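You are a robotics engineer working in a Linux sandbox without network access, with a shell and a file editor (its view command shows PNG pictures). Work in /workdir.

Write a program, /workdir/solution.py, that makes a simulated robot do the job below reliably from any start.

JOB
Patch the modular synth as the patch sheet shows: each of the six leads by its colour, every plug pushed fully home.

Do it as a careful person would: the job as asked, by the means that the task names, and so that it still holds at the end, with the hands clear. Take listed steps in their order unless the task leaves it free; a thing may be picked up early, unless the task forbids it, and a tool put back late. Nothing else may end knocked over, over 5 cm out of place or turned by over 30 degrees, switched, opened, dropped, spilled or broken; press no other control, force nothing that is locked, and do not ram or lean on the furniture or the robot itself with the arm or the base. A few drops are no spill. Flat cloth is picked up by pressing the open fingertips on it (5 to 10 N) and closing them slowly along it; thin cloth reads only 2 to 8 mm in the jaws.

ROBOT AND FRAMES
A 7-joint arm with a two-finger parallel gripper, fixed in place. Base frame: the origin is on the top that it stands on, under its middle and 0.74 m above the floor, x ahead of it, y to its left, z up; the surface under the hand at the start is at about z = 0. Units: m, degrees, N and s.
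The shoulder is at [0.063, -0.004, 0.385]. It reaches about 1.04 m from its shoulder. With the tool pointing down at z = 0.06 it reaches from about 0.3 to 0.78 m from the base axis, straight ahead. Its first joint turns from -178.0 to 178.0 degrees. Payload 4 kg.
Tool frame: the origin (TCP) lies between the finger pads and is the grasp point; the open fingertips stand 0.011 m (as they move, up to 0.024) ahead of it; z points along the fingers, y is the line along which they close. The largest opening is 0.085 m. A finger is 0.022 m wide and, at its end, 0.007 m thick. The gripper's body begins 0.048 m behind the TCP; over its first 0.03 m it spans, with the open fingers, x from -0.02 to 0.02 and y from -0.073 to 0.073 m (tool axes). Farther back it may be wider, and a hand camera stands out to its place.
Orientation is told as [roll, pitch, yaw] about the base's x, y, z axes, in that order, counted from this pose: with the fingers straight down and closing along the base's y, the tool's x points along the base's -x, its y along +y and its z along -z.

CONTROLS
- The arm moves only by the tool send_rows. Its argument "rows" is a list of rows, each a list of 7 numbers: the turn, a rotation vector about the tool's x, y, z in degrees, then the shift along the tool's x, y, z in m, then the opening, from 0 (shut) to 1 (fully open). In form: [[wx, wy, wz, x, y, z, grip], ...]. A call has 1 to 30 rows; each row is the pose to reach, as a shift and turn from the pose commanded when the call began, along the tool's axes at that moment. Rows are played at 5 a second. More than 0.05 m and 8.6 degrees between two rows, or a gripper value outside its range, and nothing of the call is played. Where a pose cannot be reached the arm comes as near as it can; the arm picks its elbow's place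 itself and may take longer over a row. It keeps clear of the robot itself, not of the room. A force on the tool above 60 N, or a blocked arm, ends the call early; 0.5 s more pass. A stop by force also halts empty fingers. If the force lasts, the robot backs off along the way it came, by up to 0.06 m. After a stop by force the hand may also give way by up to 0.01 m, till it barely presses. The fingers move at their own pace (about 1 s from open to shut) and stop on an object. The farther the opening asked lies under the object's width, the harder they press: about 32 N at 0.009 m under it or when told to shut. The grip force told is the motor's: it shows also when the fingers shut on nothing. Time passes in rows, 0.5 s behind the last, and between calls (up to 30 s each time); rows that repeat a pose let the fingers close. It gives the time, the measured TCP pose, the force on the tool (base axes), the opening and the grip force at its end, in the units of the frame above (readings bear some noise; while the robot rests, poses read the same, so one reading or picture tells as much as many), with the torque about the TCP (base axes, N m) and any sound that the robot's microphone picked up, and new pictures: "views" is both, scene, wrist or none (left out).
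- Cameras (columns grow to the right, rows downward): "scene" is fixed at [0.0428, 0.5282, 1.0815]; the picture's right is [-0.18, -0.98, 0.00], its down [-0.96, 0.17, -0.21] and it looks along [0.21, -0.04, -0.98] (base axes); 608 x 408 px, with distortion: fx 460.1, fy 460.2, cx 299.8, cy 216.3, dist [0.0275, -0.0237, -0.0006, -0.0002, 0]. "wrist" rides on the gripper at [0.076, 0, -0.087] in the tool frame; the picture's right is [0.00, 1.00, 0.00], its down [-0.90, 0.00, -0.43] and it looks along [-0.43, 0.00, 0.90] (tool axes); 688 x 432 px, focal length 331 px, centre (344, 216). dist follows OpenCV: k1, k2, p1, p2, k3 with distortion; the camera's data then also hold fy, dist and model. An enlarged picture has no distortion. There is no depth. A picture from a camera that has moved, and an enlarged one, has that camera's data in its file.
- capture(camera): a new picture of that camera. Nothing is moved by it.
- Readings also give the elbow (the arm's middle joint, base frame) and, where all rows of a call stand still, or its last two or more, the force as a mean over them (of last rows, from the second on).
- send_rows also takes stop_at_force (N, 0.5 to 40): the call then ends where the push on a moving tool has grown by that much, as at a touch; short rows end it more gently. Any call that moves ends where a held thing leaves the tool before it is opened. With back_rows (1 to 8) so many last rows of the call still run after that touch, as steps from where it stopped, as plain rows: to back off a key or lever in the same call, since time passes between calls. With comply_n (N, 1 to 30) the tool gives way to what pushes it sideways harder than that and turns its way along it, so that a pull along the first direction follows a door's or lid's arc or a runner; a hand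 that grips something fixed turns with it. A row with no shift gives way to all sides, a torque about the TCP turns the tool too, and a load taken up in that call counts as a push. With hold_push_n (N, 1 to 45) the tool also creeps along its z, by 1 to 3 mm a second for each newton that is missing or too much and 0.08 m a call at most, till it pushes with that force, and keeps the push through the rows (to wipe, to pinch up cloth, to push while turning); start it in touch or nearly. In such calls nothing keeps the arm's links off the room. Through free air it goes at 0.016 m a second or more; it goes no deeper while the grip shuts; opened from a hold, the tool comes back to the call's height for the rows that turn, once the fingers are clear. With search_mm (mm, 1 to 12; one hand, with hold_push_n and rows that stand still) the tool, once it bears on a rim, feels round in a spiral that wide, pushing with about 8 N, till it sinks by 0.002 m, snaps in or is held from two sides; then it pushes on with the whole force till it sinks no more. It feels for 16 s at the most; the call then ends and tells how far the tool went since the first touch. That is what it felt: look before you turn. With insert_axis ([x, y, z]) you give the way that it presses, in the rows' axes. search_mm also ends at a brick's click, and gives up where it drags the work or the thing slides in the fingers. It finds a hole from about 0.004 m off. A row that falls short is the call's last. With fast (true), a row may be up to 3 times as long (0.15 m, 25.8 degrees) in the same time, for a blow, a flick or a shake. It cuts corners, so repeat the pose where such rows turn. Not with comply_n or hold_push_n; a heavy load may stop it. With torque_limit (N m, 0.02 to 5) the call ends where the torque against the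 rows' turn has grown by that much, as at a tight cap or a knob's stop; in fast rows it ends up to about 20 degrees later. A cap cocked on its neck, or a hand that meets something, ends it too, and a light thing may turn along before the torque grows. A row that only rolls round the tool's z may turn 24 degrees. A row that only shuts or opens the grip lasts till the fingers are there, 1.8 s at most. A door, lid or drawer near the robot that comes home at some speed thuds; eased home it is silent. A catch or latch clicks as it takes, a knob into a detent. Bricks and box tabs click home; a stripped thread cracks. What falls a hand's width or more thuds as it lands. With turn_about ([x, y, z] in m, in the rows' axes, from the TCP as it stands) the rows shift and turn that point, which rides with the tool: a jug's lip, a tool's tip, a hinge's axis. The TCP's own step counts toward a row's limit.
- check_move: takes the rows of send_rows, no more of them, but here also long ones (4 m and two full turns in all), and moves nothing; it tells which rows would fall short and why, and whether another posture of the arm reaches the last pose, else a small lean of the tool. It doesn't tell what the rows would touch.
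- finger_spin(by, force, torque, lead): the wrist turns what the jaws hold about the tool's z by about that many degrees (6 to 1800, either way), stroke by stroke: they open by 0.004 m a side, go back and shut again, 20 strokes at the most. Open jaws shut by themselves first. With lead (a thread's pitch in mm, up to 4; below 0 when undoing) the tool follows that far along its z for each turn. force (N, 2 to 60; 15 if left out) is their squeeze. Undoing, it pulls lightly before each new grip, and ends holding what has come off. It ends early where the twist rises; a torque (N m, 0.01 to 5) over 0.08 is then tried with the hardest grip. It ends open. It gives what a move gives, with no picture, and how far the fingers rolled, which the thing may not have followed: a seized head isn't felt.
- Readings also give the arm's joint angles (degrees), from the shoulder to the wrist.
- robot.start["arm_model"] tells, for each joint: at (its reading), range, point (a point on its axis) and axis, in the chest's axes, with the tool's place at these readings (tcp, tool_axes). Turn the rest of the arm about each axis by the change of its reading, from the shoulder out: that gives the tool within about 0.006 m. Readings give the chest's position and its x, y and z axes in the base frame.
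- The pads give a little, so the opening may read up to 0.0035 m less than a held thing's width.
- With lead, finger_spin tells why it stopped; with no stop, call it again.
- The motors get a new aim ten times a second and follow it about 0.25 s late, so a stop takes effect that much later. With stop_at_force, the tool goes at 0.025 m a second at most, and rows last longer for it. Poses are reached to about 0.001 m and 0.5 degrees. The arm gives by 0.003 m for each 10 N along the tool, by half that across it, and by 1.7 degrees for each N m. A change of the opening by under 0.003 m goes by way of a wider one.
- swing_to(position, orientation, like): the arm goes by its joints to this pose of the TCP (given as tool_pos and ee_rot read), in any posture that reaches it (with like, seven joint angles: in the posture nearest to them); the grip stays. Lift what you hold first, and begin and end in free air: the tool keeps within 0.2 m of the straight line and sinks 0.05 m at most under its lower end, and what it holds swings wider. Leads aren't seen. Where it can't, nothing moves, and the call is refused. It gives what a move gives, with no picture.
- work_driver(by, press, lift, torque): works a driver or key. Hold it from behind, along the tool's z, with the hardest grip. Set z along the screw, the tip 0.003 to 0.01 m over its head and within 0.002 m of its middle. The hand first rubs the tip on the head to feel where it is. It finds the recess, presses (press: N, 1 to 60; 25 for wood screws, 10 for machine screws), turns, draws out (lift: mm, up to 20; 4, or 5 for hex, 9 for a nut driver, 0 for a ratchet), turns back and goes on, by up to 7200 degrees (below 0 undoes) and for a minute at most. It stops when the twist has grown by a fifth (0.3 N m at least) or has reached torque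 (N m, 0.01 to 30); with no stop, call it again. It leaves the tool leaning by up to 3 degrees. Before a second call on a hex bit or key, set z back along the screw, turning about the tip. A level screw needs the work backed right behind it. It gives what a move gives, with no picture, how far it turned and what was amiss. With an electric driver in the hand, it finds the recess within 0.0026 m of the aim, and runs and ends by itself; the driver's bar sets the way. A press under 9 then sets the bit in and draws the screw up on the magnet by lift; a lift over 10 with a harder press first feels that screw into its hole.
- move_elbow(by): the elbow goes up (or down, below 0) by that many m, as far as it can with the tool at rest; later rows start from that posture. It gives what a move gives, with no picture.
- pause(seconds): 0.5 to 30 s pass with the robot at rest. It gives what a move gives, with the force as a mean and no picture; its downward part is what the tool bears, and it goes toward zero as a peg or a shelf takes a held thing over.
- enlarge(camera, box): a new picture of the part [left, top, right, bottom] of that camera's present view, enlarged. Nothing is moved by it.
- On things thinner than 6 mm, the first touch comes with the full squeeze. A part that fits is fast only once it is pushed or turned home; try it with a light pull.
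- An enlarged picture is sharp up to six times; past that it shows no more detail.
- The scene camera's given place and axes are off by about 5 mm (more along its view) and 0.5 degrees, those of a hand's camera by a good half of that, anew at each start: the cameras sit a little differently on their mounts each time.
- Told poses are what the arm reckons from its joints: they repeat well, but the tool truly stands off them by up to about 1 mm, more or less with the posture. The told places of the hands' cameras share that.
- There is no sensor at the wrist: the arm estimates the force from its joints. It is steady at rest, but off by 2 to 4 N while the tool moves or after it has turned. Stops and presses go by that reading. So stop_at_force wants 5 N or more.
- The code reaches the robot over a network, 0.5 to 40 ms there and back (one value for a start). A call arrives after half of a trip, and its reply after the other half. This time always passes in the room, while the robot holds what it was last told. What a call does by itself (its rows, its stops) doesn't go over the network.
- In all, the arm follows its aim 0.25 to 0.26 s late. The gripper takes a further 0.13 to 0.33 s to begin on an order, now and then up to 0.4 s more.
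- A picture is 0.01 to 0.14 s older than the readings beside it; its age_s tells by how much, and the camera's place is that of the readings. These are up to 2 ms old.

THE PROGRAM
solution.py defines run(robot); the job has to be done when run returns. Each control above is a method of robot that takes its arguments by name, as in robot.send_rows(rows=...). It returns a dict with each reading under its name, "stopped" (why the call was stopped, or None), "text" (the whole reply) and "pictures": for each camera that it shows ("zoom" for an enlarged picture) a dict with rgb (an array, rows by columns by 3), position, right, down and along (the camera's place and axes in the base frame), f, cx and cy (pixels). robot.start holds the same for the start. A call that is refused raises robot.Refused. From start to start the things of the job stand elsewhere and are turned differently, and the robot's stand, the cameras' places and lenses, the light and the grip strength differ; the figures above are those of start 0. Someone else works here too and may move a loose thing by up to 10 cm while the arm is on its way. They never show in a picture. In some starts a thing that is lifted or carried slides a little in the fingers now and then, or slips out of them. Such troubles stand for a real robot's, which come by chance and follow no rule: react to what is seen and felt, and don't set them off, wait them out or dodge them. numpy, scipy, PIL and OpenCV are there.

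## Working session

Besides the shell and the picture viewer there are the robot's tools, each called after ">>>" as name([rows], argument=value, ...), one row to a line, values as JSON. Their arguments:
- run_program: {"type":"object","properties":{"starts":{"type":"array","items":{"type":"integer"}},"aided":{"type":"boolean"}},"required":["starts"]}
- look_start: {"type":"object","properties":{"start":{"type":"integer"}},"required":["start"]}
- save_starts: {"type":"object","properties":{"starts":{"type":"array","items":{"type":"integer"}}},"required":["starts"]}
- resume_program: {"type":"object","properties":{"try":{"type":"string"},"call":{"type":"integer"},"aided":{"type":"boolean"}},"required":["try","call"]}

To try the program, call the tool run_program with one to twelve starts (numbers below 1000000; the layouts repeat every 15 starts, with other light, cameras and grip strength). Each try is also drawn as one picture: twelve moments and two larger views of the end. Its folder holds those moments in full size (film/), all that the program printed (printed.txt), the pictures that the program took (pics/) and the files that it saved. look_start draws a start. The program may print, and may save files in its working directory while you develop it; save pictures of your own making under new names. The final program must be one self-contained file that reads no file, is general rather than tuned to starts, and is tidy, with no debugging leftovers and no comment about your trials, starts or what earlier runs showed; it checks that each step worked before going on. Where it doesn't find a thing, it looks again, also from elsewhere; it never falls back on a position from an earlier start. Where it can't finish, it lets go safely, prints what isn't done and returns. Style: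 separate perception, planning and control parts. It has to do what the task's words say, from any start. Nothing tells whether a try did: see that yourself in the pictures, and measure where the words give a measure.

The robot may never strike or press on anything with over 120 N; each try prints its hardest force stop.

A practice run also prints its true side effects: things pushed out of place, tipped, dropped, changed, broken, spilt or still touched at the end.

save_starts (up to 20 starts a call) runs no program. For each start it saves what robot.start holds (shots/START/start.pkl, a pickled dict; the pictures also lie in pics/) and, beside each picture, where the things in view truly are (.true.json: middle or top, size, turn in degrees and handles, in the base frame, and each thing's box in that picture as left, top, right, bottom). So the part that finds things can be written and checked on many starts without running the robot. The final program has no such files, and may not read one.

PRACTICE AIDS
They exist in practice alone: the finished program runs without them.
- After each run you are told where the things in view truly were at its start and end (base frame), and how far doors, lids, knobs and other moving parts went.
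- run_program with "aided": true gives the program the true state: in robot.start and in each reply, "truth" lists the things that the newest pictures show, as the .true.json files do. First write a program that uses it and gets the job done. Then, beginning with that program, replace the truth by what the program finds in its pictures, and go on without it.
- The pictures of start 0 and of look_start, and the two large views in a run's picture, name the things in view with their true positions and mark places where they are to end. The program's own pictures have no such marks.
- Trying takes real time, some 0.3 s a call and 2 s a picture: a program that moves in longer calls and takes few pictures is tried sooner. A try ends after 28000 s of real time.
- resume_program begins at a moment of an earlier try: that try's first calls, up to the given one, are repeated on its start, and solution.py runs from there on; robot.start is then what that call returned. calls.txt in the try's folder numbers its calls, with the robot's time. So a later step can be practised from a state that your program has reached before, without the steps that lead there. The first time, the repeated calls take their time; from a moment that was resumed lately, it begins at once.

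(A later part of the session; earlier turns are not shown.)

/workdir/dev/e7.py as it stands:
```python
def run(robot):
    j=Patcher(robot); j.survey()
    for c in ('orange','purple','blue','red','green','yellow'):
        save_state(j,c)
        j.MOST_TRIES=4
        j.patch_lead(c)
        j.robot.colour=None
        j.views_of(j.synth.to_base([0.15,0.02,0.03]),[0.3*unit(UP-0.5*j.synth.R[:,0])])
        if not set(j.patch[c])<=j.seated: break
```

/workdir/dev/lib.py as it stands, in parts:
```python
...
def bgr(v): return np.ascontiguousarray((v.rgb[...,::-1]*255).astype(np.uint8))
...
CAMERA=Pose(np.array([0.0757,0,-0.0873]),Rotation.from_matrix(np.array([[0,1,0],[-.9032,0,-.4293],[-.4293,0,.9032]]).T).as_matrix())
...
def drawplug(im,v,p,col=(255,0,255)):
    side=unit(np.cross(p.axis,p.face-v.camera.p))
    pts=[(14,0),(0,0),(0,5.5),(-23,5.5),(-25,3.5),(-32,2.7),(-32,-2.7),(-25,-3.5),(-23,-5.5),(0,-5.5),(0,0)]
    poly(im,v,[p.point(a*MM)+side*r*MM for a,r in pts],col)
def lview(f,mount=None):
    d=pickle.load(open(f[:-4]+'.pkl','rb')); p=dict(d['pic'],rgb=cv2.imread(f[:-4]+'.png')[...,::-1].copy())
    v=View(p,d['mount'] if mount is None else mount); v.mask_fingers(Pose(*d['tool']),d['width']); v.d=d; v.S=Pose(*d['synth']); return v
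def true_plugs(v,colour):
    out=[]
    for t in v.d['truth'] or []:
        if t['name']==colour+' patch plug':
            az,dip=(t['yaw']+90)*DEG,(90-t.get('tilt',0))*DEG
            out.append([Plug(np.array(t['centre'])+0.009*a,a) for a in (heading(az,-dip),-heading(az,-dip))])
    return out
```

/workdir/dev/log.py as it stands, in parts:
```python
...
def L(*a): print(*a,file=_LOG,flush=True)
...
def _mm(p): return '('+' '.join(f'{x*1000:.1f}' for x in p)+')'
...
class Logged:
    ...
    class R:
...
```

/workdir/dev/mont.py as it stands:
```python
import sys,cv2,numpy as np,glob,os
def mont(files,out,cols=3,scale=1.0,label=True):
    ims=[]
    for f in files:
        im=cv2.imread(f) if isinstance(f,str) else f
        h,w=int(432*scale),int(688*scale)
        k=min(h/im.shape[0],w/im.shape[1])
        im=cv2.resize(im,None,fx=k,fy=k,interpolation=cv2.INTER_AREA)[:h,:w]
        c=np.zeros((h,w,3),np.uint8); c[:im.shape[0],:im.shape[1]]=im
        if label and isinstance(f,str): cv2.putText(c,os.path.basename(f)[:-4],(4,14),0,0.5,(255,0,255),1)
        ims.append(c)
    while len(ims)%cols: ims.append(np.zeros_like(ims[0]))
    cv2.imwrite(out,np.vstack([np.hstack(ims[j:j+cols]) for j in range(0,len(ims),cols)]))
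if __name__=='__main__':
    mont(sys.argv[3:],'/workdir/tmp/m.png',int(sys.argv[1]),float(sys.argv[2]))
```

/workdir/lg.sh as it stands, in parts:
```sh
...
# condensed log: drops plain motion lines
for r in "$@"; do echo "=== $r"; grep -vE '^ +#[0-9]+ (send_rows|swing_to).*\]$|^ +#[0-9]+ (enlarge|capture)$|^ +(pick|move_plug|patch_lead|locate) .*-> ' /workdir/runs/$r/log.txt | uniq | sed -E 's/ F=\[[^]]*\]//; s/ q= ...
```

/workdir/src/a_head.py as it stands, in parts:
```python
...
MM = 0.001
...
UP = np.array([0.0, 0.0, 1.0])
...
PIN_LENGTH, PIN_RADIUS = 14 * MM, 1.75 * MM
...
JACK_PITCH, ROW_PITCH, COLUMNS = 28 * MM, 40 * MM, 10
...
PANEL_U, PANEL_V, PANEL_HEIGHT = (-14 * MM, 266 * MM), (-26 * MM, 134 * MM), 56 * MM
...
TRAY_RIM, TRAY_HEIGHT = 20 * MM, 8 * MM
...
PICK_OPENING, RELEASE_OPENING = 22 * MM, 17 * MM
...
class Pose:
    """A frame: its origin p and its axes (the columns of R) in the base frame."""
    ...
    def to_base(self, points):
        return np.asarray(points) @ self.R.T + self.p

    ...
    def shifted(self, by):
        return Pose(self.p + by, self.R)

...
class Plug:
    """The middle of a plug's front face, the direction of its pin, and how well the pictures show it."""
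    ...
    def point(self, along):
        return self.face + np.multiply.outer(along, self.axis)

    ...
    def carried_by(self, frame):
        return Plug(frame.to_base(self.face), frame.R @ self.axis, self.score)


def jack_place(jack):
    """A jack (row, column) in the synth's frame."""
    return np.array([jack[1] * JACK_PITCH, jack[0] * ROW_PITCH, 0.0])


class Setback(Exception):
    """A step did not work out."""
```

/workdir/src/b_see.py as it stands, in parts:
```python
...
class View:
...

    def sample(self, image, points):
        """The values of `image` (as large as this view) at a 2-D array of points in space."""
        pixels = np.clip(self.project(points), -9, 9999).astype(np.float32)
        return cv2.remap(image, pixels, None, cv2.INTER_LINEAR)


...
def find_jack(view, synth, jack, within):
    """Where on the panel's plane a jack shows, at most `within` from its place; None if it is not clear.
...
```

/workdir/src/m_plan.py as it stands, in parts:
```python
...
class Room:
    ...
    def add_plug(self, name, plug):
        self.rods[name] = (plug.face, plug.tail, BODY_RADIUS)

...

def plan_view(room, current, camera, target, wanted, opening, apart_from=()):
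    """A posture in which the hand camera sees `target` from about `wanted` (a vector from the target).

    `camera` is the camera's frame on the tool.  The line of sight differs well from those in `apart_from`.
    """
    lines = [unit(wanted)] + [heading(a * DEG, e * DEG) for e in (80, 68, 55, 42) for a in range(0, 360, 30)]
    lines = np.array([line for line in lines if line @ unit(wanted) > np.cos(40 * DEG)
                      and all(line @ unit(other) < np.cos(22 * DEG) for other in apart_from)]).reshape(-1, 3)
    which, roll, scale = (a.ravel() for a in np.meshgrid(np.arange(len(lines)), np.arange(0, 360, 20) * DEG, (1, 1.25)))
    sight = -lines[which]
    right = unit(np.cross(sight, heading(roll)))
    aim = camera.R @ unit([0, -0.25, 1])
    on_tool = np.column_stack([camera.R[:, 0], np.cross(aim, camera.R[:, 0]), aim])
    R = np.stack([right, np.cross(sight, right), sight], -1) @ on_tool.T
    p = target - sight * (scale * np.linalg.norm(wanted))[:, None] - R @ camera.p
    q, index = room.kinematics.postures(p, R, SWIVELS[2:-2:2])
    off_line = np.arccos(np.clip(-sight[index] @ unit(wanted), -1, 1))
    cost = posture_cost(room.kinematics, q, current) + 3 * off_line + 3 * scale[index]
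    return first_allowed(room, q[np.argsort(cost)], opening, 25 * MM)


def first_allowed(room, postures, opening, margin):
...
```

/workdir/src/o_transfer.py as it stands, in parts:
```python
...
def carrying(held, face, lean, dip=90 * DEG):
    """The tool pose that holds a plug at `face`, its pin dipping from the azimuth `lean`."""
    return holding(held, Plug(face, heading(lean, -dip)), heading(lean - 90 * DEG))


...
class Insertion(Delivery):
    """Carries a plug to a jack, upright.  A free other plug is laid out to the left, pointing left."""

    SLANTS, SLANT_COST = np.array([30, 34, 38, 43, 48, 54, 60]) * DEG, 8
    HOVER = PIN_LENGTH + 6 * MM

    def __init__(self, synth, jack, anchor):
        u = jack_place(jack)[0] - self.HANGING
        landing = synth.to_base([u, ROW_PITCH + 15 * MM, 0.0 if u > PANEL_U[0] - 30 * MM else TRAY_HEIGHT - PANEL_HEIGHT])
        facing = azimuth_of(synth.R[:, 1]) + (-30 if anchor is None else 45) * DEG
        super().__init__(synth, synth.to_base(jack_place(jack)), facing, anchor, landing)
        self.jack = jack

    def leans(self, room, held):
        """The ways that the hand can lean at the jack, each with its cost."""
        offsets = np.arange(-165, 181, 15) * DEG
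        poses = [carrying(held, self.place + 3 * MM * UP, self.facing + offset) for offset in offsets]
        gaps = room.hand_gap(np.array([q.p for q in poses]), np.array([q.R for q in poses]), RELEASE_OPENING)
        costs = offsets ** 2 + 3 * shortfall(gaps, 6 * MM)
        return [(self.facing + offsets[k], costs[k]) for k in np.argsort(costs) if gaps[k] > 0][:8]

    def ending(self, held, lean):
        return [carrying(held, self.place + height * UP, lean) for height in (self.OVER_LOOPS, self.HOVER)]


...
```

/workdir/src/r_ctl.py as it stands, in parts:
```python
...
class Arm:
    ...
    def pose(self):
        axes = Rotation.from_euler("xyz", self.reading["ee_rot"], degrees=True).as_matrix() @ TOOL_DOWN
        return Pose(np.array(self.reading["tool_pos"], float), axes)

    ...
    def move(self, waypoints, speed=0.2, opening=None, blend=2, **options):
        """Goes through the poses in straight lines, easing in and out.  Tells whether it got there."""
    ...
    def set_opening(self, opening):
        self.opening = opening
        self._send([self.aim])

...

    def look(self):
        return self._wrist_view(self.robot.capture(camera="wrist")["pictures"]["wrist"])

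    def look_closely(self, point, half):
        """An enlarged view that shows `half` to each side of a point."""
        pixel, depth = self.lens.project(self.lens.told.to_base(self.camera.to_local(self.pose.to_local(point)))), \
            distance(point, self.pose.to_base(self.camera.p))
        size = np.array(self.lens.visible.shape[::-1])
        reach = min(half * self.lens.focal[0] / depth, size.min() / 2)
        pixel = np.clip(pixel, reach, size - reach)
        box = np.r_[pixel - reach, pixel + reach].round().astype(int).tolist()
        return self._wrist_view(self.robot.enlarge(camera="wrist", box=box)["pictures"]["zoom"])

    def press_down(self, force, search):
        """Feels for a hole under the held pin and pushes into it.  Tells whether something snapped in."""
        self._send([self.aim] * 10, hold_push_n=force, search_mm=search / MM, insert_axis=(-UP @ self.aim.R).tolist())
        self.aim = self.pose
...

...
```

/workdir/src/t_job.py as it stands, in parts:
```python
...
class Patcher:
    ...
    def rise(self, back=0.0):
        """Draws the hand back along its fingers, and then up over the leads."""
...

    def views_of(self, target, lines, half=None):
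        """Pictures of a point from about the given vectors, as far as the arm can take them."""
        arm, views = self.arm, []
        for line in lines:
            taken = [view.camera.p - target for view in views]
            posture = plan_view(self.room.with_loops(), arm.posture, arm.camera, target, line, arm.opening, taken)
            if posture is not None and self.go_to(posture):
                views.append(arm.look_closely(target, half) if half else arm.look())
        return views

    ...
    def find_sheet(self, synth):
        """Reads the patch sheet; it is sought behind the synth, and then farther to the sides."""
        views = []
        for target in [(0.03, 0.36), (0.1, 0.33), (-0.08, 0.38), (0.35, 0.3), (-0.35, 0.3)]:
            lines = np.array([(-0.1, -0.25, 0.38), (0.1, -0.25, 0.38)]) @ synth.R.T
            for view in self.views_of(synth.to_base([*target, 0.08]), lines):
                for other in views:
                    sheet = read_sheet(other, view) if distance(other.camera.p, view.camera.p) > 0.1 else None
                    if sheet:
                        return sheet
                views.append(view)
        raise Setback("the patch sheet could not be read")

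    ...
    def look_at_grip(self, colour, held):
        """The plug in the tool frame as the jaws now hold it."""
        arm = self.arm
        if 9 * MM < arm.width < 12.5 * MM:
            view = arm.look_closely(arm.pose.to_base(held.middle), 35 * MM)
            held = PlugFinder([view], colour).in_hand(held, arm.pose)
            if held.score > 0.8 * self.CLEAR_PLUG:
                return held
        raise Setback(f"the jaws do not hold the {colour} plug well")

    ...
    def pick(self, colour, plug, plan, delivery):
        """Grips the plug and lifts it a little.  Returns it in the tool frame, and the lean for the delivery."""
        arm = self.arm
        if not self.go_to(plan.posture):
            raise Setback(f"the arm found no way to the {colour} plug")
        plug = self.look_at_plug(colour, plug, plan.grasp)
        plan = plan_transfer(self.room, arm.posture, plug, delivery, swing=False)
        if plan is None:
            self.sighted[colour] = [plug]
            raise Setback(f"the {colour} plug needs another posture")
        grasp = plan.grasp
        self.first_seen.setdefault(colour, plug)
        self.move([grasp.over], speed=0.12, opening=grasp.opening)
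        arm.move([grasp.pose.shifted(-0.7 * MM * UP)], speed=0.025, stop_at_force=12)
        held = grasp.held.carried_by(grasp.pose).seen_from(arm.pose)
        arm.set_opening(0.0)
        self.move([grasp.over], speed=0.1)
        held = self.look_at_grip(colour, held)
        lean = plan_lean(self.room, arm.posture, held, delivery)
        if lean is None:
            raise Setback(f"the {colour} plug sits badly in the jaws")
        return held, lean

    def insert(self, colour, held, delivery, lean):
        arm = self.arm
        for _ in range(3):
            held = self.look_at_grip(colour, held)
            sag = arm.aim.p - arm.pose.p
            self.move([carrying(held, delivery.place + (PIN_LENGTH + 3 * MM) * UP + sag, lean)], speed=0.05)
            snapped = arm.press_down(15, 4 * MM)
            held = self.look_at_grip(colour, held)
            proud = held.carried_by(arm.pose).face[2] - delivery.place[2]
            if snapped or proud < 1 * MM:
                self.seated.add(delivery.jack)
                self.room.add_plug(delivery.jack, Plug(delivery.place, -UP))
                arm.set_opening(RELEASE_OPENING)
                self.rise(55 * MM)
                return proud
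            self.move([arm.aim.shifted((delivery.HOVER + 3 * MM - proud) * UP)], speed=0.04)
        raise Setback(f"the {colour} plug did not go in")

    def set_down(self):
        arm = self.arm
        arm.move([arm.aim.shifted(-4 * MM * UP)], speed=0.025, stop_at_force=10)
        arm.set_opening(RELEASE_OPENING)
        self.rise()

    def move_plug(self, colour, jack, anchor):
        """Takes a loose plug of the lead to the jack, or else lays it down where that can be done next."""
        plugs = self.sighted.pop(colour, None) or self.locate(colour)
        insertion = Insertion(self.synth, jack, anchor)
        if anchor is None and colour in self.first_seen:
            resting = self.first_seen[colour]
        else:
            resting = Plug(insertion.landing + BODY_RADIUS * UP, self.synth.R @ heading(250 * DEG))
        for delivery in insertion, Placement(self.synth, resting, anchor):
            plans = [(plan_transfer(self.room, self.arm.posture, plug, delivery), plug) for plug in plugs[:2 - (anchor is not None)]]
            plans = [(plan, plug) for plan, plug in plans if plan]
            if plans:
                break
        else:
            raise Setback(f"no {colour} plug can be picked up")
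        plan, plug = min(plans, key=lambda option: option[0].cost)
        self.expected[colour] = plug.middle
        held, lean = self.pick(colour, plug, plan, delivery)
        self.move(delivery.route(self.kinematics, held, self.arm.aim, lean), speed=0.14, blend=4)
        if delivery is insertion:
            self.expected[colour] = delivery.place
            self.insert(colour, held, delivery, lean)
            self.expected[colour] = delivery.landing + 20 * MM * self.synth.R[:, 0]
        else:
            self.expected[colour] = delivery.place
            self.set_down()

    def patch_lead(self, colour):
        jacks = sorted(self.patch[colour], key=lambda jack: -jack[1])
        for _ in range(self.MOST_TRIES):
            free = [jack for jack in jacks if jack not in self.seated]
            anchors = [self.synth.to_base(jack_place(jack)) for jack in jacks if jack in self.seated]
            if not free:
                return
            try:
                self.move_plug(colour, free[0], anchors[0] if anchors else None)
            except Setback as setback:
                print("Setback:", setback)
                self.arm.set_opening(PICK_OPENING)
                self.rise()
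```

View /workdir/tmp/m.png

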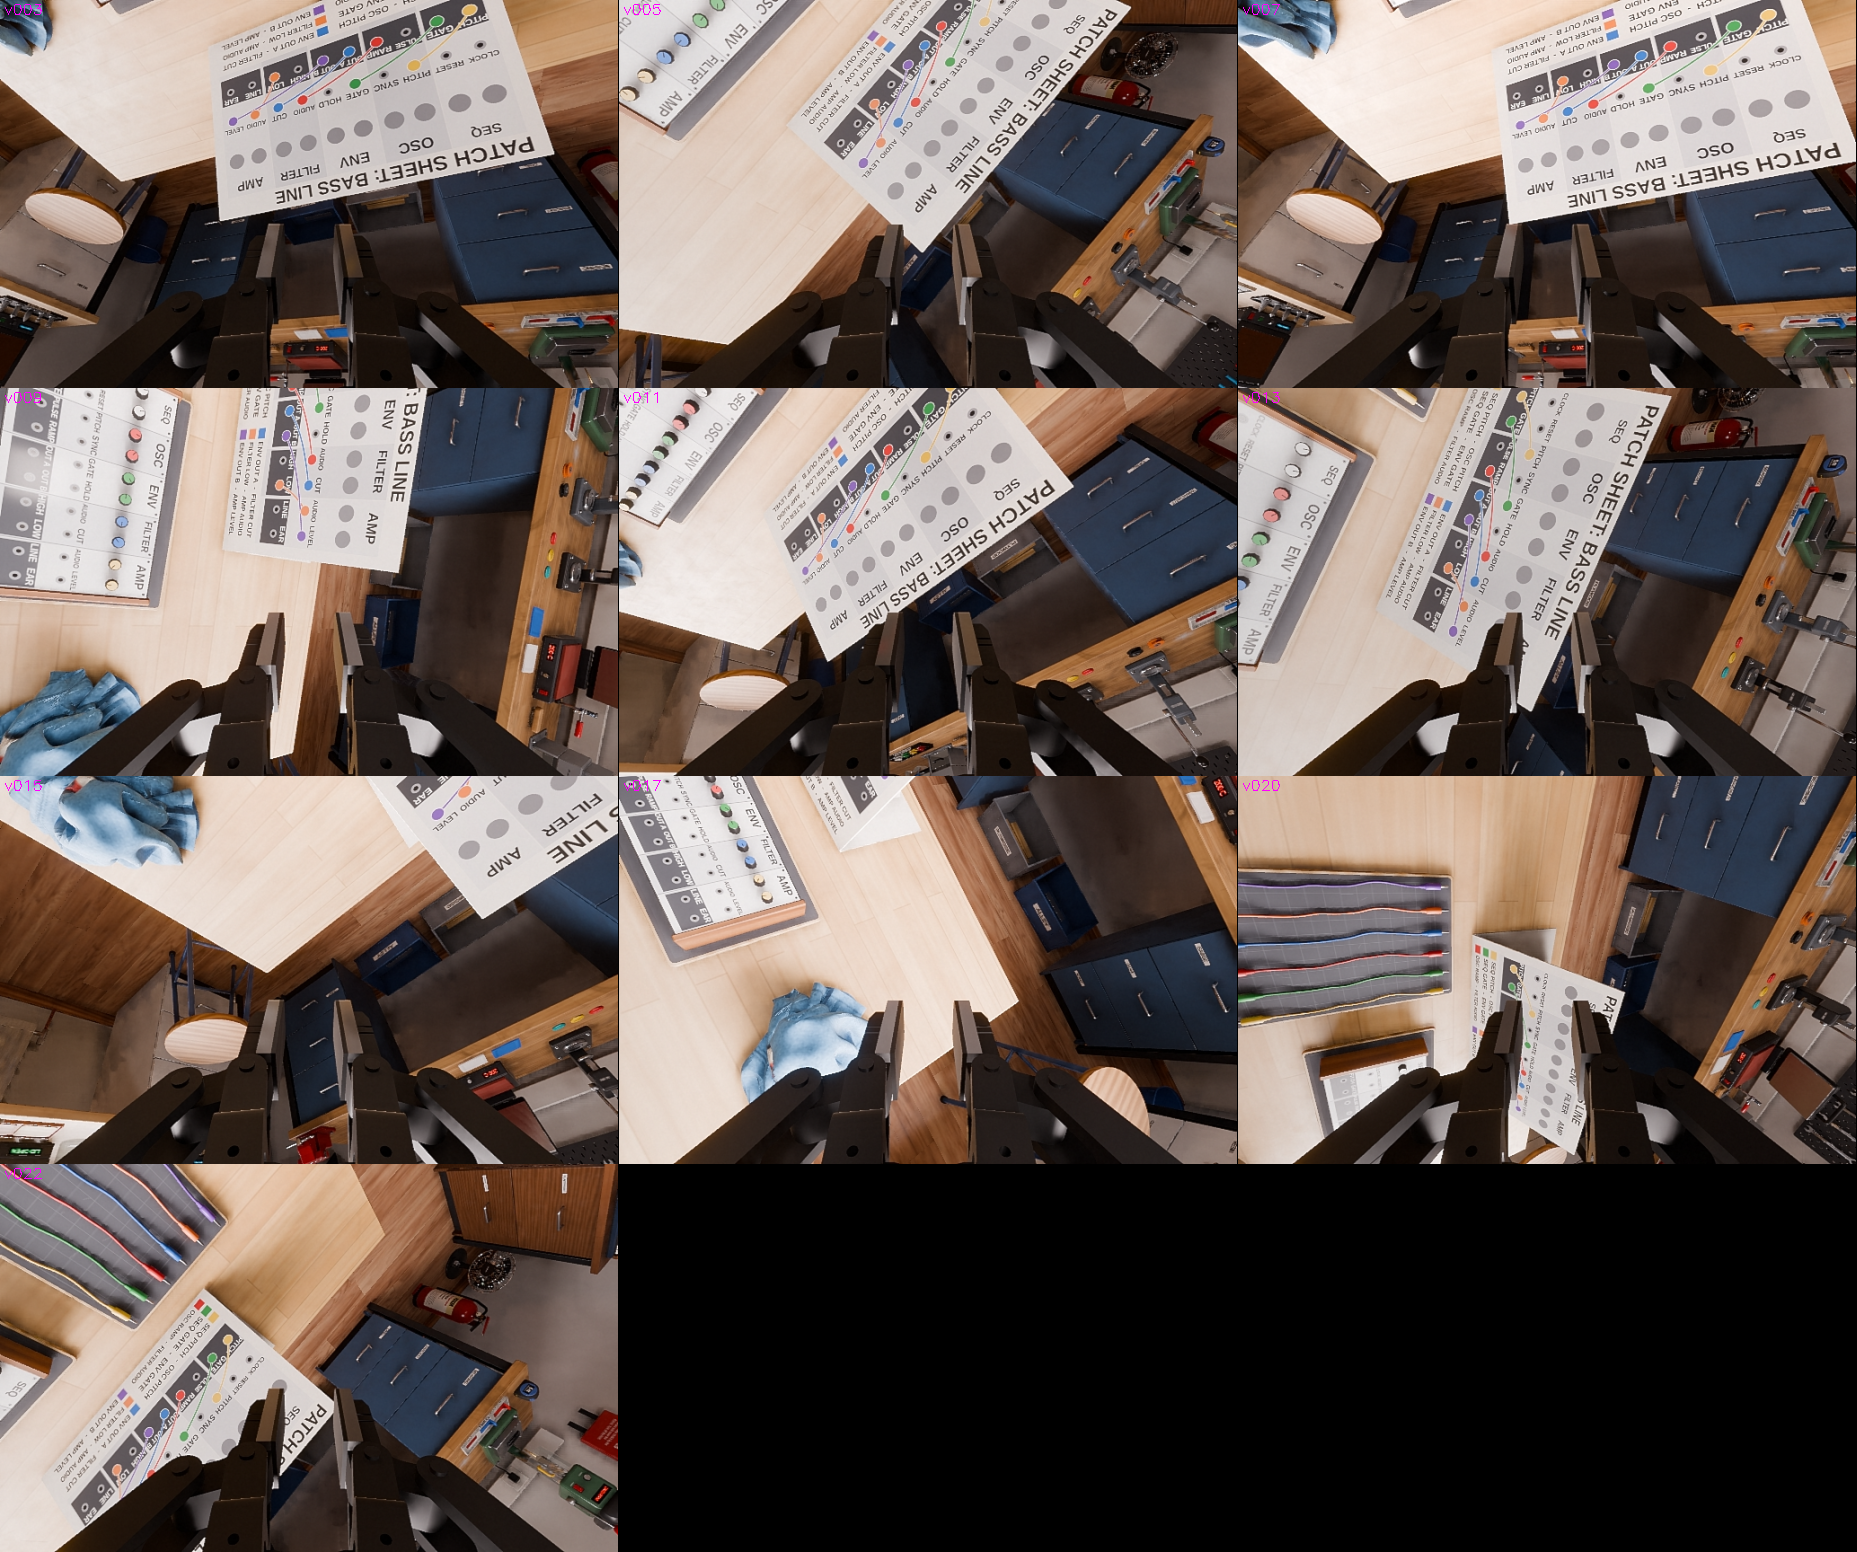

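```bash
cd /workdir/dev; sed -n 28,50p ../runs/014_start0/log.txt | cut -c1-200; python - <<'E'
from lib import *
ims=[]
for k in (20,22):
    v=lview(f'../runs/014_start0/v{k:03d}.pkl'); im=bgr(v); print(v.d['pic'].get('age_s'), v.told.p, Pose(*v.d['tool']).to_base(CAMERA.p))
    for pair in true_plugs(v,'orange'):
        for p in pair:
            if p.axis@v.S.R[:,1]>0: drawplug(im,v,p)
    ims.append(im)
cv2.imwrite('../tmp/a.png',np.hstack(ims))
E
ls ../runs/014_start0/*.png | tr '\n' ' '; python mont.py 3 0.9 ../runs/014_start0/v0{62,75,78,82,84,87}.png ../runs/014_start0/v1{02,05,11,13}.png ../runs/014_start0/v159.png
```

```text
   plugs_in purple -> [Plug[c(-280.4 175.8 -40.7) az84 dip2 s0.44]] 0.7s
  find_leads -> None 4.8s
 survey -> None 12.0s
SAVED orange call 17
   plan_transfer -> Transfer[c1.1 slant30 skew0 lean60 [ 77  67 -22  65 -99 -85  49]] 0.3s
      #18 swing_to t=36.0 p=(-592.8 119.4 246.9) F=[-1.4, -2.2, 5.7] w=0.022 q=[63, 67, -13, 46, -43, 3, 74]
      #19 swing_to t=41.1 p=(-285.3 92.6 155.2) F=[-2.6, -4.1, 6.6] w=0.022 q=[77, 67, -21, 65, -99, -85, 49]
      #20 send_rows6 t=42.8 p=(-285.1 92.6 24.3) F=[-2.8, 0.0, 7.0] w=0.022 q=[78, 80, -19, 60, -96, -81, 42]
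      #21 enlarge
        true orange c(-272.5 -92.5 -41.1) az83|263 dip0 
        true orange c(-240.9 171.7 -41.1) az83|263 dip0 
      #22 send_rows4 t=44.2 p=(-215.1 85.0 24.3) F=[-3.3, -2.9, 7.9] w=0.022 q=[76, 75, -18, 79, -94, -79, 28]
      #23 enlarge
        true orange c(-272.5 -92.5 -41.1) az83|263 dip0 
        true orange c(-240.9 171.7 -41.1) az83|263 dip0 
     plugs_in orange -> [Plug[c(-239.6 176.0 -43.7) az84 dip0 s0.51]] 0.8s
    look_at_plug orange -> Plug[c(-239.6 176.0 -43.7) az84 dip0 s0.51] 0.9s
    plan_transfer -> Transfer[c0.5 slant30 skew0 lean60 [ 76  75 -18  79 -94 -79  28]] 0.1s
      #24 send_rows6 t=46.8 p=(-242.1 154.7 -7.4) F=[-2.7, -2.6, 5.9] w=0.022 q=[72, 80, -16, 68, -91, -74, 36]
      #25 send_rows7 t=48.8 p=(-242.6 154.2 -24.9) F=[-0.8, -1.7, 5.5] w=0.022 q=[72, 82, -16, 66, -91, -73, 35]
      #26 send_rows1 t=50.3 p=(-242.2 154.1 -24.8) F=[-0.7, -2.3, 6.1] w=0.0106 q=[72, 82, -16, 66, -91, -73, 35]
      #27 send_rows4 t=51.6 p=(-241.6 154.2 -7.5) F=[1.1, -0.1, 0.1] w=0.0106 q=[72, 80, -16, 68, -91, -74, 36]
      #28 enlarge
../runs/014_start0/film.png ../runs/014_start0/v003.png ../runs/014_start0/v005.png ../runs/014_start0/v007.png ../runs/014_start0/v009.png ../runs/014_start0/v012.png ../runs/014_start0/v015.png ../runs/014_start0/v017.png ../runs/014_start0/v021.png ../runs/014_start0/v023.png ../runs/014_start0/v028.png ../runs/014_start0/v031.png ../runs/014_start0/v034.png ../runs/014_start0/v038.png ../runs/014_start0/v040.png ../runs/014_start0/v046.png ../runs/014_start0/v048.png ../runs/014_start0/v053.png ../runs/014_start0/v055.png ../runs/014_start0/v058.png ../runs/014_start0/v062.png ../runs/014_start0/v065.png ../runs/014_start0/v067.png ../runs/014_start0/v072.png ../runs/014_start0/v075.png ../runs/014_start0/v078.png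 ../runs/014_start0/v082.png ../runs/014_start0/v084.png ../runs/014_start0/v087.png ../runs/014_start0/v089.png ../runs/014_start0/v096.png ../runs/014_start0/v098.png ../runs/014_start0/v103.png ../runs/014_start0/v105.png ../runs/014_start0/v111.png ../runs/014_start0/v113.png ../runs/014_start0/v115.png ../runs/014_start0/v119.png ../runs/014_start0/v124.png ../runs/014_start0/v128.png ../runs/014_start0/v131.png ../runs/014_start0/v134.png ../runs/014_start0/v137.png ../runs/014_start0/v140.png ../runs/014_start0/v142.png ../runs/014_start0/v144.png ../runs/014_start0/v146.png ../runs/014_start0/v148.png ../runs/014_start0/v150.png ../runs/014_start0/v152.png ../runs/014_start0/v154.png ../runs/014_start0/v158.png Traceback (most recent call last):
  File "<stdin>", line 4, in <module>
  File "/workdir/dev/lib.py", line 19, in lview
    d=pickle.load(open(f[:-4]+'.pkl','rb')); p=dict(d['pic'],rgb=cv2.imread(f[:-4]+'.png')[...,::-1].copy())
                  ~~~~^^^^^^^^^^^^^^^^^^^^
FileNotFoundError: [Errno 2] No such file or directory: '../runs/014_start0/v020.pkl'
[ WARN:0@0.058] global loadsave.cpp:275 findDecoder imread_('../runs/014_start0/v102.png'): can't open/read file: check file path/integrity
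Traceback (most recent call last):
  File "/workdir/dev/mont.py", line 15, in <module>
    mont(sys.argv[3:],'/workdir/tmp/m.png',int(sys.argv[1]),float(sys.argv[2]))
    ~~~~^^^^^^^^^^^^^^^^^^^^^^^^^^^^^^^^^^^^^^^^^^^^^^^^^^^^^^^^^^^^^^^^^^^^^^^
  File "/workdir/dev/mont.py", line 7, in mont
    k=min(h/im.shape[0],w/im.shape[1])
            ^^^^^^^^
AttributeError: 'NoneType' object has no attribute 'shape'
```

View /workdir/tmp/a.png

```text
The path /workdir/tmp/a.png does not exist. Please provide a valid path.
```

```bash
cd /workdir/dev; python - <<'E'
from lib import *
ims=[]
for k in (21,23,28):
    v=lview(f'../runs/014_start0/v{k:03d}.pkl'); im=bgr(v); print(v.d['pic'].get('age_s'), v.told.p, Pose(*v.d['tool']).to_base(CAMERA.p))
    for pair in true_plugs(v,'orange'):
        for p in pair:
            if p.axis@v.S.R[:,1]>0: drawplug(im,v,p)
    ims.append(im)
cv2.imwrite('../tmp/a.png',np.hstack(ims))
E
python mont.py 3 0.9 ../runs/014_start0/v0{62,75,78,82,84,87}.png ../runs/014_start0/v1{03,05,11,13}.png ../runs/014_start0/v158.png ../runs/014_start0/v034.png
```

```text
0.121 [0.3292 0.5923 0.1893] [0.328  0.5921 0.1884]
0.117 [0.3211 0.5217 0.1893] [0.3201 0.522  0.1884]
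0.129 [0.3919 0.5481 0.1579] [0.3908 0.5481 0.1571]
```

View /workdir/tmp/a.png

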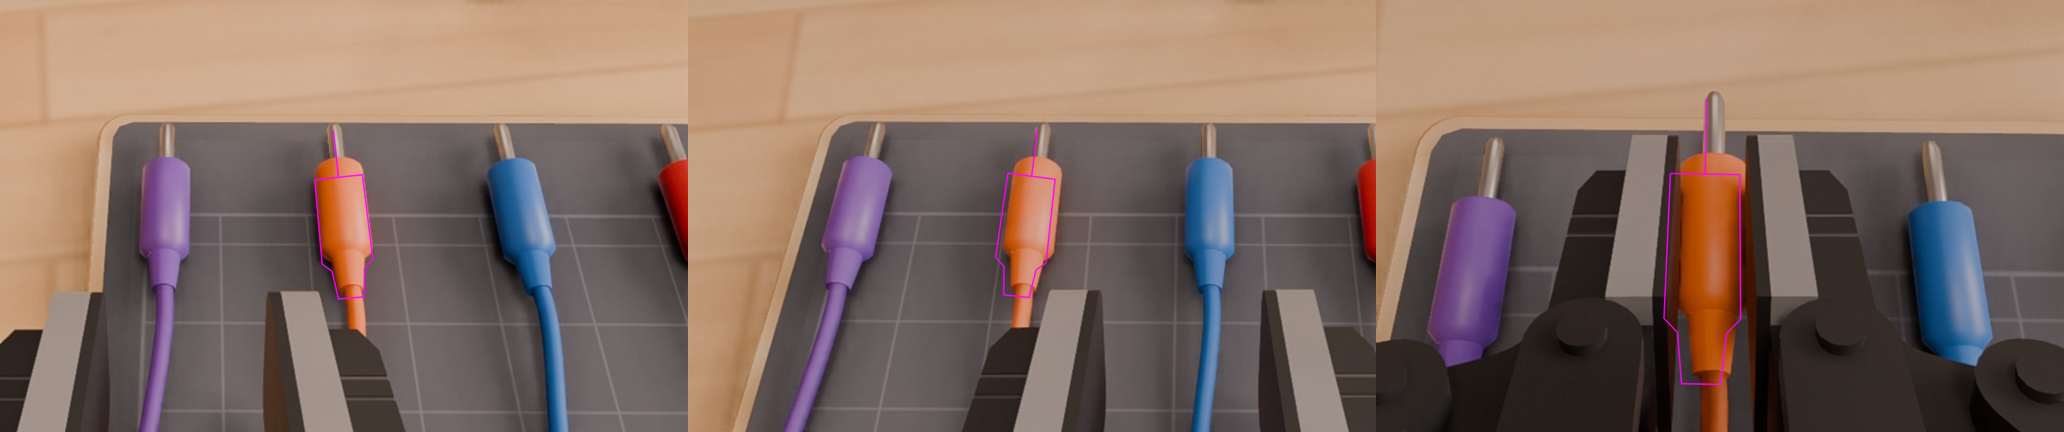

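View /workdir/tmp/m.png

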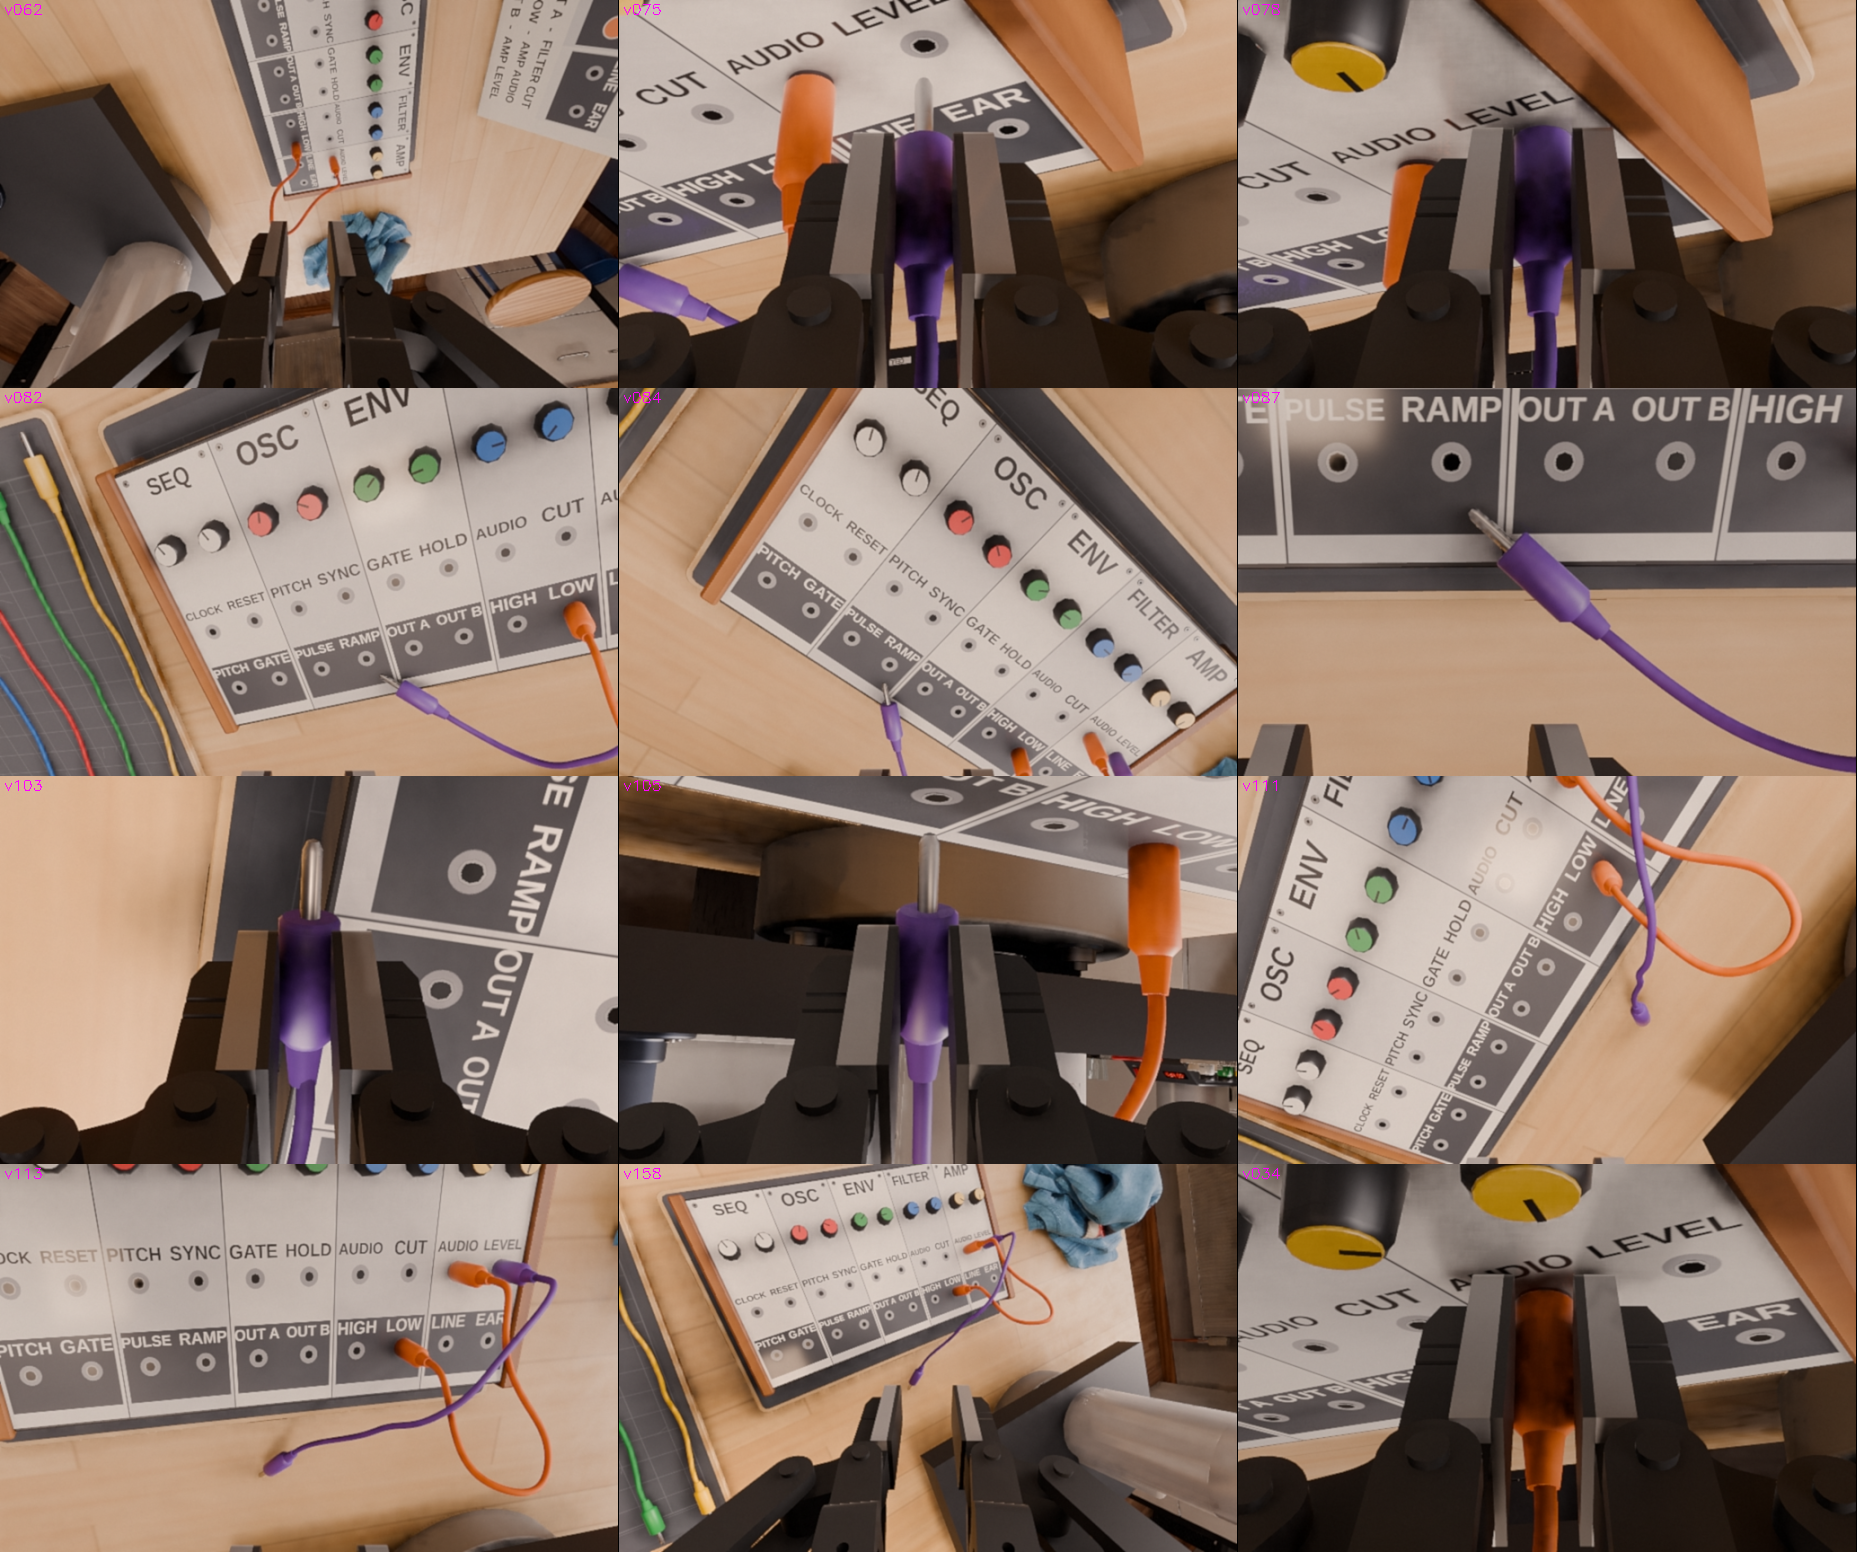

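```bash
cd /workdir && python - <<'E'
s=open('src/m_plan.py').read()
s=s.replace('''def plan_view(room, current, camera, target, wanted, opening, apart_from=()):
    """A posture in which the hand camera sees `target` from about `wanted` (a vector from the target).

    `camera` is the camera's frame on the tool.  The line of sight differs well from those in `apart_from`.
    """''','''def plan_view(room, current, camera, target, wanted, opening, apart_from, lengthwise):
    """A posture in which the hand camera sees `target` from about `wanted` (a vector from the target).

    `camera` is the camera's frame on the tool.  The line of sight differs well from those in `apart_from`,
    and the picture's long side runs about along `lengthwise` if that is given.
    """''')
s=s.replace('''    return first_allowed(room''','''    if lengthwise is not None:
        cost += 12 * (1 - np.abs(right[index] @ lengthwise))
    return first_allowed(room''')
open('src/m_plan.py','w').write(s)

s=open('src/r_ctl.py').read()
s=s.replace('''    def look(self):
''','''    def settle(self):
        self.reading = self.robot.pause(seconds=0.5)

    def look(self):
        self.settle()
''')
s=s.replace('''to each side of a point."""
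''','''to each side of a point."""
        self.settle()
''')
open('src/r_ctl.py','w').write(s)

s=open('src/b_see.py').read()
s=s.replace('''    def sample(self''','''    def sight_to_level(self, point, height):
        """Where the line of sight through a point reaches a height."""
        sight = point - self.camera.p
        return point + sight * (height - point[2]) / sight[2]

    def sample(self''')
open('src/b_see.py','w').write(s)

s=open('src/o_transfer.py').read()
s=s.replace('''        u = jack_place(jack)[0] - self.HANGING
        landing = synth.to_base([u, ROW_PITCH + 15 * MM, 0.0 if u > PANEL_U[0] - 30 * MM else TRAY_HEIGHT - PANEL_HEIGHT])
''','''        u, v, _ = jack_place(jack) + [-self.STRETCH, self.LANE, 0]
        landing = synth.to_base([u, v, 0.0 if u > PANEL_U[0] - 80 * MM else TRAY_HEIGHT - PANEL_HEIGHT])
''')
s=s.replace('''    HOVER = PIN_LENGTH + 6 * MM
''','''    HOVER = PIN_LENGTH + 6 * MM
    STRETCH, LANE = 0.25, 22 * MM  # how far to the left of the jack and behind it the free plug comes down
''')
s=s.replace('''        return [carrying(held, self.place + height * UP, lean) for height in (self.OVER_LOOPS, self.HOVER)]
''','''        """A lead that trails is drawn in low behind the jack's row, so that its cable stays stretched."""
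        trailing = [(-50 * MM, self.LANE, 30 * MM), (-5 * MM, self.LANE, self.HOVER), (0, 0, self.HOVER)]
        offsets = trailing if self.anchor is None else [(0, 0, self.OVER_LOOPS), (0, 0, self.HOVER)]
        return [carrying(held, self.place + self.synth.R @ offset, lean) for offset in offsets]
''')
open('src/o_transfer.py','w').write(s)

s=open('src/t_job.py').read()
s=s.replace("def views_of(self, target, lines, half=None):","def views_of(self, target, lines, half=None, lengthwise=None):")
s=s.replace("line, arm.opening, taken)","line, arm.opening, taken, lengthwise)")
s=s.replace("[(0.03, 0.36), (0.1, 0.33), (-0.08, 0.38), (0.35, 0.3), (-0.35, 0.3)]","[(0.03, 0.31), (0.1, 0.25), (-0.05, 0.38), (0.35, 0.3), (-0.35, 0.3)]")
s=s.replace("[(-0.1, -0.25, 0.38), (0.1, -0.25, 0.38)]","[(-0.11, -0.22, 0.42), (0.11, -0.22, 0.42)]").replace("synth.to_base([*target, 0.08]), lines)","synth.to_base([*target, 0.06]), lines, lengthwise=synth.R[:, 0])")
a=s.index("    def insert("); b=s.index("    def set_down")
s=s[:a]+'''    def enter(self, colour, held, delivery, lean):
        """Sets the pin into the jack's mouth.  Where it lands on the panel instead, a picture tells how far off."""
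        arm, place, height = self.arm, delivery.place, delivery.place[2]
        held, view = self.look_at_grip(colour, held)
        mouth = find_jack(view, self.synth, delivery.jack, 6 * MM)
        mouth, bias = place if mouth is None else mouth, np.zeros(3)
        for _ in range(5):
            over = carrying(held, place + bias + (PIN_LENGTH + 3 * MM) * UP, lean).shifted(arm.aim.p - arm.pose.p)
            self.move([over], speed=0.05)
            if arm.move([over.shifted(-8 * MM * UP)], speed=0.008, stop_at_force=7):
                return held
            held, view = self.look_at_grip(colour, held)
            ball = arm.pose.to_base(held.point(PIN_LENGTH - PIN_RADIUS))
            miss = (view.sight_to_level(ball, height + PIN_RADIUS) - mouth) * [1, 1, 0]
            L('   miss', _mm(miss @ self.synth.R), 'ball', _mm((ball - place) @ self.synth.R), 'mouth', _mm((mouth - place) @ self.synth.R))
            if np.linalg.norm(miss) < 1.2 * MM:
                return held
            bias = (ball - place) * [1, 1, 0] - miss
            self.move([arm.aim.shifted(5 * MM * UP)], speed=0.05)
        raise Setback(f"the {colour} plug did not find its jack")

    def insert(self, colour, held, delivery, lean):
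        arm = self.arm
        for _ in range(3):
            held = self.enter(colour, held, delivery, lean)
            snapped = arm.press_down(15, 2 * MM)
            proud = held.carried_by(arm.pose).face[2] - delivery.place[2]
            if snapped:
                self.seated.add(delivery.jack)
                self.room.add_plug(delivery.jack, Plug(delivery.place, -UP))
                arm.set_opening(RELEASE_OPENING)
                self.rise(55 * MM)
                return proud
            self.move([arm.aim.shifted((delivery.HOVER + 3 * MM - proud) * UP)], speed=0.04)
        raise Setback(f"the {colour} plug did not go in")

'''+s[b:]
s=s.replace("                return held\n        raise Setback(f\"the jaws","                return held, view\n        raise Setback(f\"the jaws")
s=s.replace("        held = self.look_at_grip(colour, held)\n        lean","        held, _ = self.look_at_grip(colour, held)\n        lean")
s=s.replace("delivery.landing + 20 * MM * self.synth.R[:, 0]","delivery.landing + 60 * MM * self.synth.R[:, 0]")
s=s.replace('''        jacks = sorted(self.patch[colour], key=lambda jack: -jack[1])
''','''        jacks = jack_order(self.patch[colour])
''')
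open('src/t_job.py','w').write(s)
s=open('src/o_transfer.py').read()
s+='''def jack_order(jacks):
    """The order in which a lead's jacks are taken.

    The free plug is laid out to the left of the first one.  It should stay on or at the panel, or else get
    as far from the synth's side as it can.
    """
    left, right = sorted(jacks, key=lambda jack: jack[1])
    return [right, left] if jack_place(right)[0] > 0.1 else [left, right]


'''
open('src/o_transfer.py','w').write(s)
E
sed -i 's/(send_rows|swing_to)/(send_rows|swing_to|pause)/' lg.sh; ./mk.sh dev/e7.py
```

```text
(no output)
```

>>> run_program(starts=[0,1], aided=true)

```text
start 0: the program ran to its end; ended at 741 s after 436 calls; force stops 0; side effects: none; picture: runs/015_start0/film.png
truly, at the start (base frame, m): yellow patch lead middle [0.293, 0.401, 0.012]; yellow patch plug middle [0.161, 0.417, 0.014], turned -97.0 degrees; yellow patch plug middle [0.425, 0.384, 0.014], turned -97.0 degrees; green patch lead middle [0.298, 0.44, 0.012]; green patch plug middle [0.166, 0.457, 0.014], turned -97.0 degrees; green patch plug middle [0.43, 0.424, 0.014], turned -97.0 degrees; red patch lead middle [0.303, 0.48, 0.012]; red patch plug middle [0.171, 0.497, 0.014], turned -97.0 degrees; red patch plug middle [0.435, 0.464, 0.014], turned -97.0 degrees; blue patch lead middle [0.308, 0.52, 0.012]; blue patch plug middle [0.176, 0.536, 0.014], turned -97.0 degrees; blue patch plug middle [0.44, 0.503, 0.014], turned -97.0 degrees; orange patch lead middle [0.313, 0.56, 0.012]; orange patch plug middle [0.181, 0.576, 0.014], turned -97.0 degrees; orange patch plug middle [0.445, 0.543, 0.014], turned -97.0 degrees; purple patch lead middle [0.318, 0.599, 0.012]
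truly, at the end (base frame, m): yellow patch lead middle [0.274, 0.264, 0.128]; yellow patch plug middle [0.312, 0.247, 0.064], turned -179.0 degrees; yellow patch plug middle [0.273, 0.303, 0.064], turned -64.0 degrees; green patch lead middle [0.275, 0.235, 0.13]; green patch plug middle [0.272, 0.275, 0.064], turned 142.0 degrees; green patch plug middle [0.312, 0.19, 0.064], turned -93.0 degrees; red patch lead middle [0.267, 0.182, 0.124]; red patch plug middle [0.272, 0.219, 0.064], turned 124.0 degrees; red patch plug middle [0.311, 0.134, 0.064], turned -65.0 degrees; blue patch lead middle [0.267, 0.162, 0.102]; blue patch plug middle [0.272, 0.191, 0.064], turned 147.0 degrees; blue patch plug middle [0.311, 0.106, 0.065], turned -67.0 degrees; orange patch lead middle [0.268, 0.09, 0.13]; orange patch plug middle [0.271, 0.107, 0.064], turned 170.0 degrees; orange patch plug middle [0.311, 0.078, 0.064], turned -106.0 degrees; purple patch lead middle [0.274, 0.108, 0.128]
Setback: the orange plug sits badly in the jaws

start 1: the program ran to its end; ended at 382 s after 198 calls; force stops 0; side effects: none; picture: runs/015_start1/film.png
truly, at the start (base frame, m): yellow patch lead middle [0.322, 0.339, 0.012]; yellow patch plug middle [0.189, 0.338, 0.014], turned -90.0 degrees; yellow patch plug middle [0.455, 0.34, 0.014], turned -90.0 degrees; green patch lead middle [0.322, 0.379, 0.012]; green patch plug middle [0.188, 0.378, 0.014], turned -90.0 degrees; green patch plug middle [0.454, 0.38, 0.014], turned -90.0 degrees; red patch lead middle [0.321, 0.419, 0.012]; red patch plug middle [0.188, 0.418, 0.014], turned -90.0 degrees; red patch plug middle [0.454, 0.42, 0.014], turned -90.0 degrees; blue patch lead middle [0.321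, 0.459, 0.012]; blue patch plug middle [0.188, 0.458, 0.014], turned -90.0 degrees; blue patch plug middle [0.454, 0.46, 0.014], turned -90.0 degrees; orange patch lead middle [0.321, 0.499, 0.012]; orange patch plug middle [0.188, 0.498, 0.014], turned -90.0 degrees; orange patch plug middle [0.454, 0.5, 0.014], turned -90.0 degrees; purple patch lead middle [0.32, 0.539, 0.012]
truly, at the end (base frame, m): yellow patch lead middle [0.322, 0.339, 0.012]; yellow patch plug middle [0.189, 0.338, 0.014], turned -90.0 degrees; yellow patch plug middle [0.455, 0.34, 0.014], turned -90.0 degrees; green patch lead middle [0.322, 0.379, 0.012]; green patch plug middle [0.188, 0.378, 0.014], turned -90.0 degrees; green patch plug middle [0.454, 0.38, 0.014], turned -90.0 degrees; red patch lead middle [0.321, 0.419, 0.012]; red patch plug middle [0.188, 0.418, 0.014], turned -90.0 degrees; red patch plug middle [0.454, 0.42, 0.014], turned -90.0 degrees; blue patch lead middle [0.321, 0.459, 0.012]; blue patch plug middle [0.188, 0.458, 0.014], turned -90.0 degrees; blue patch plug middle [0.454, 0.46, 0.014], turned -90.0 degrees; orange patch lead middle [0.272, -0.005, 0.125]; orange patch plug middle [0.279, 0.017, 0.064], turned 161.0 degrees; orange patch plug middle [0.319, -0.012, 0.064], turned -107.0 degrees; purple patch lead middle [0.271, 0.016, 0.125]
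Setback: the jaws do not hold the purple plug well
Setback: the purple plug sits badly in the jaws
Setback: the purple plug did not go in
```

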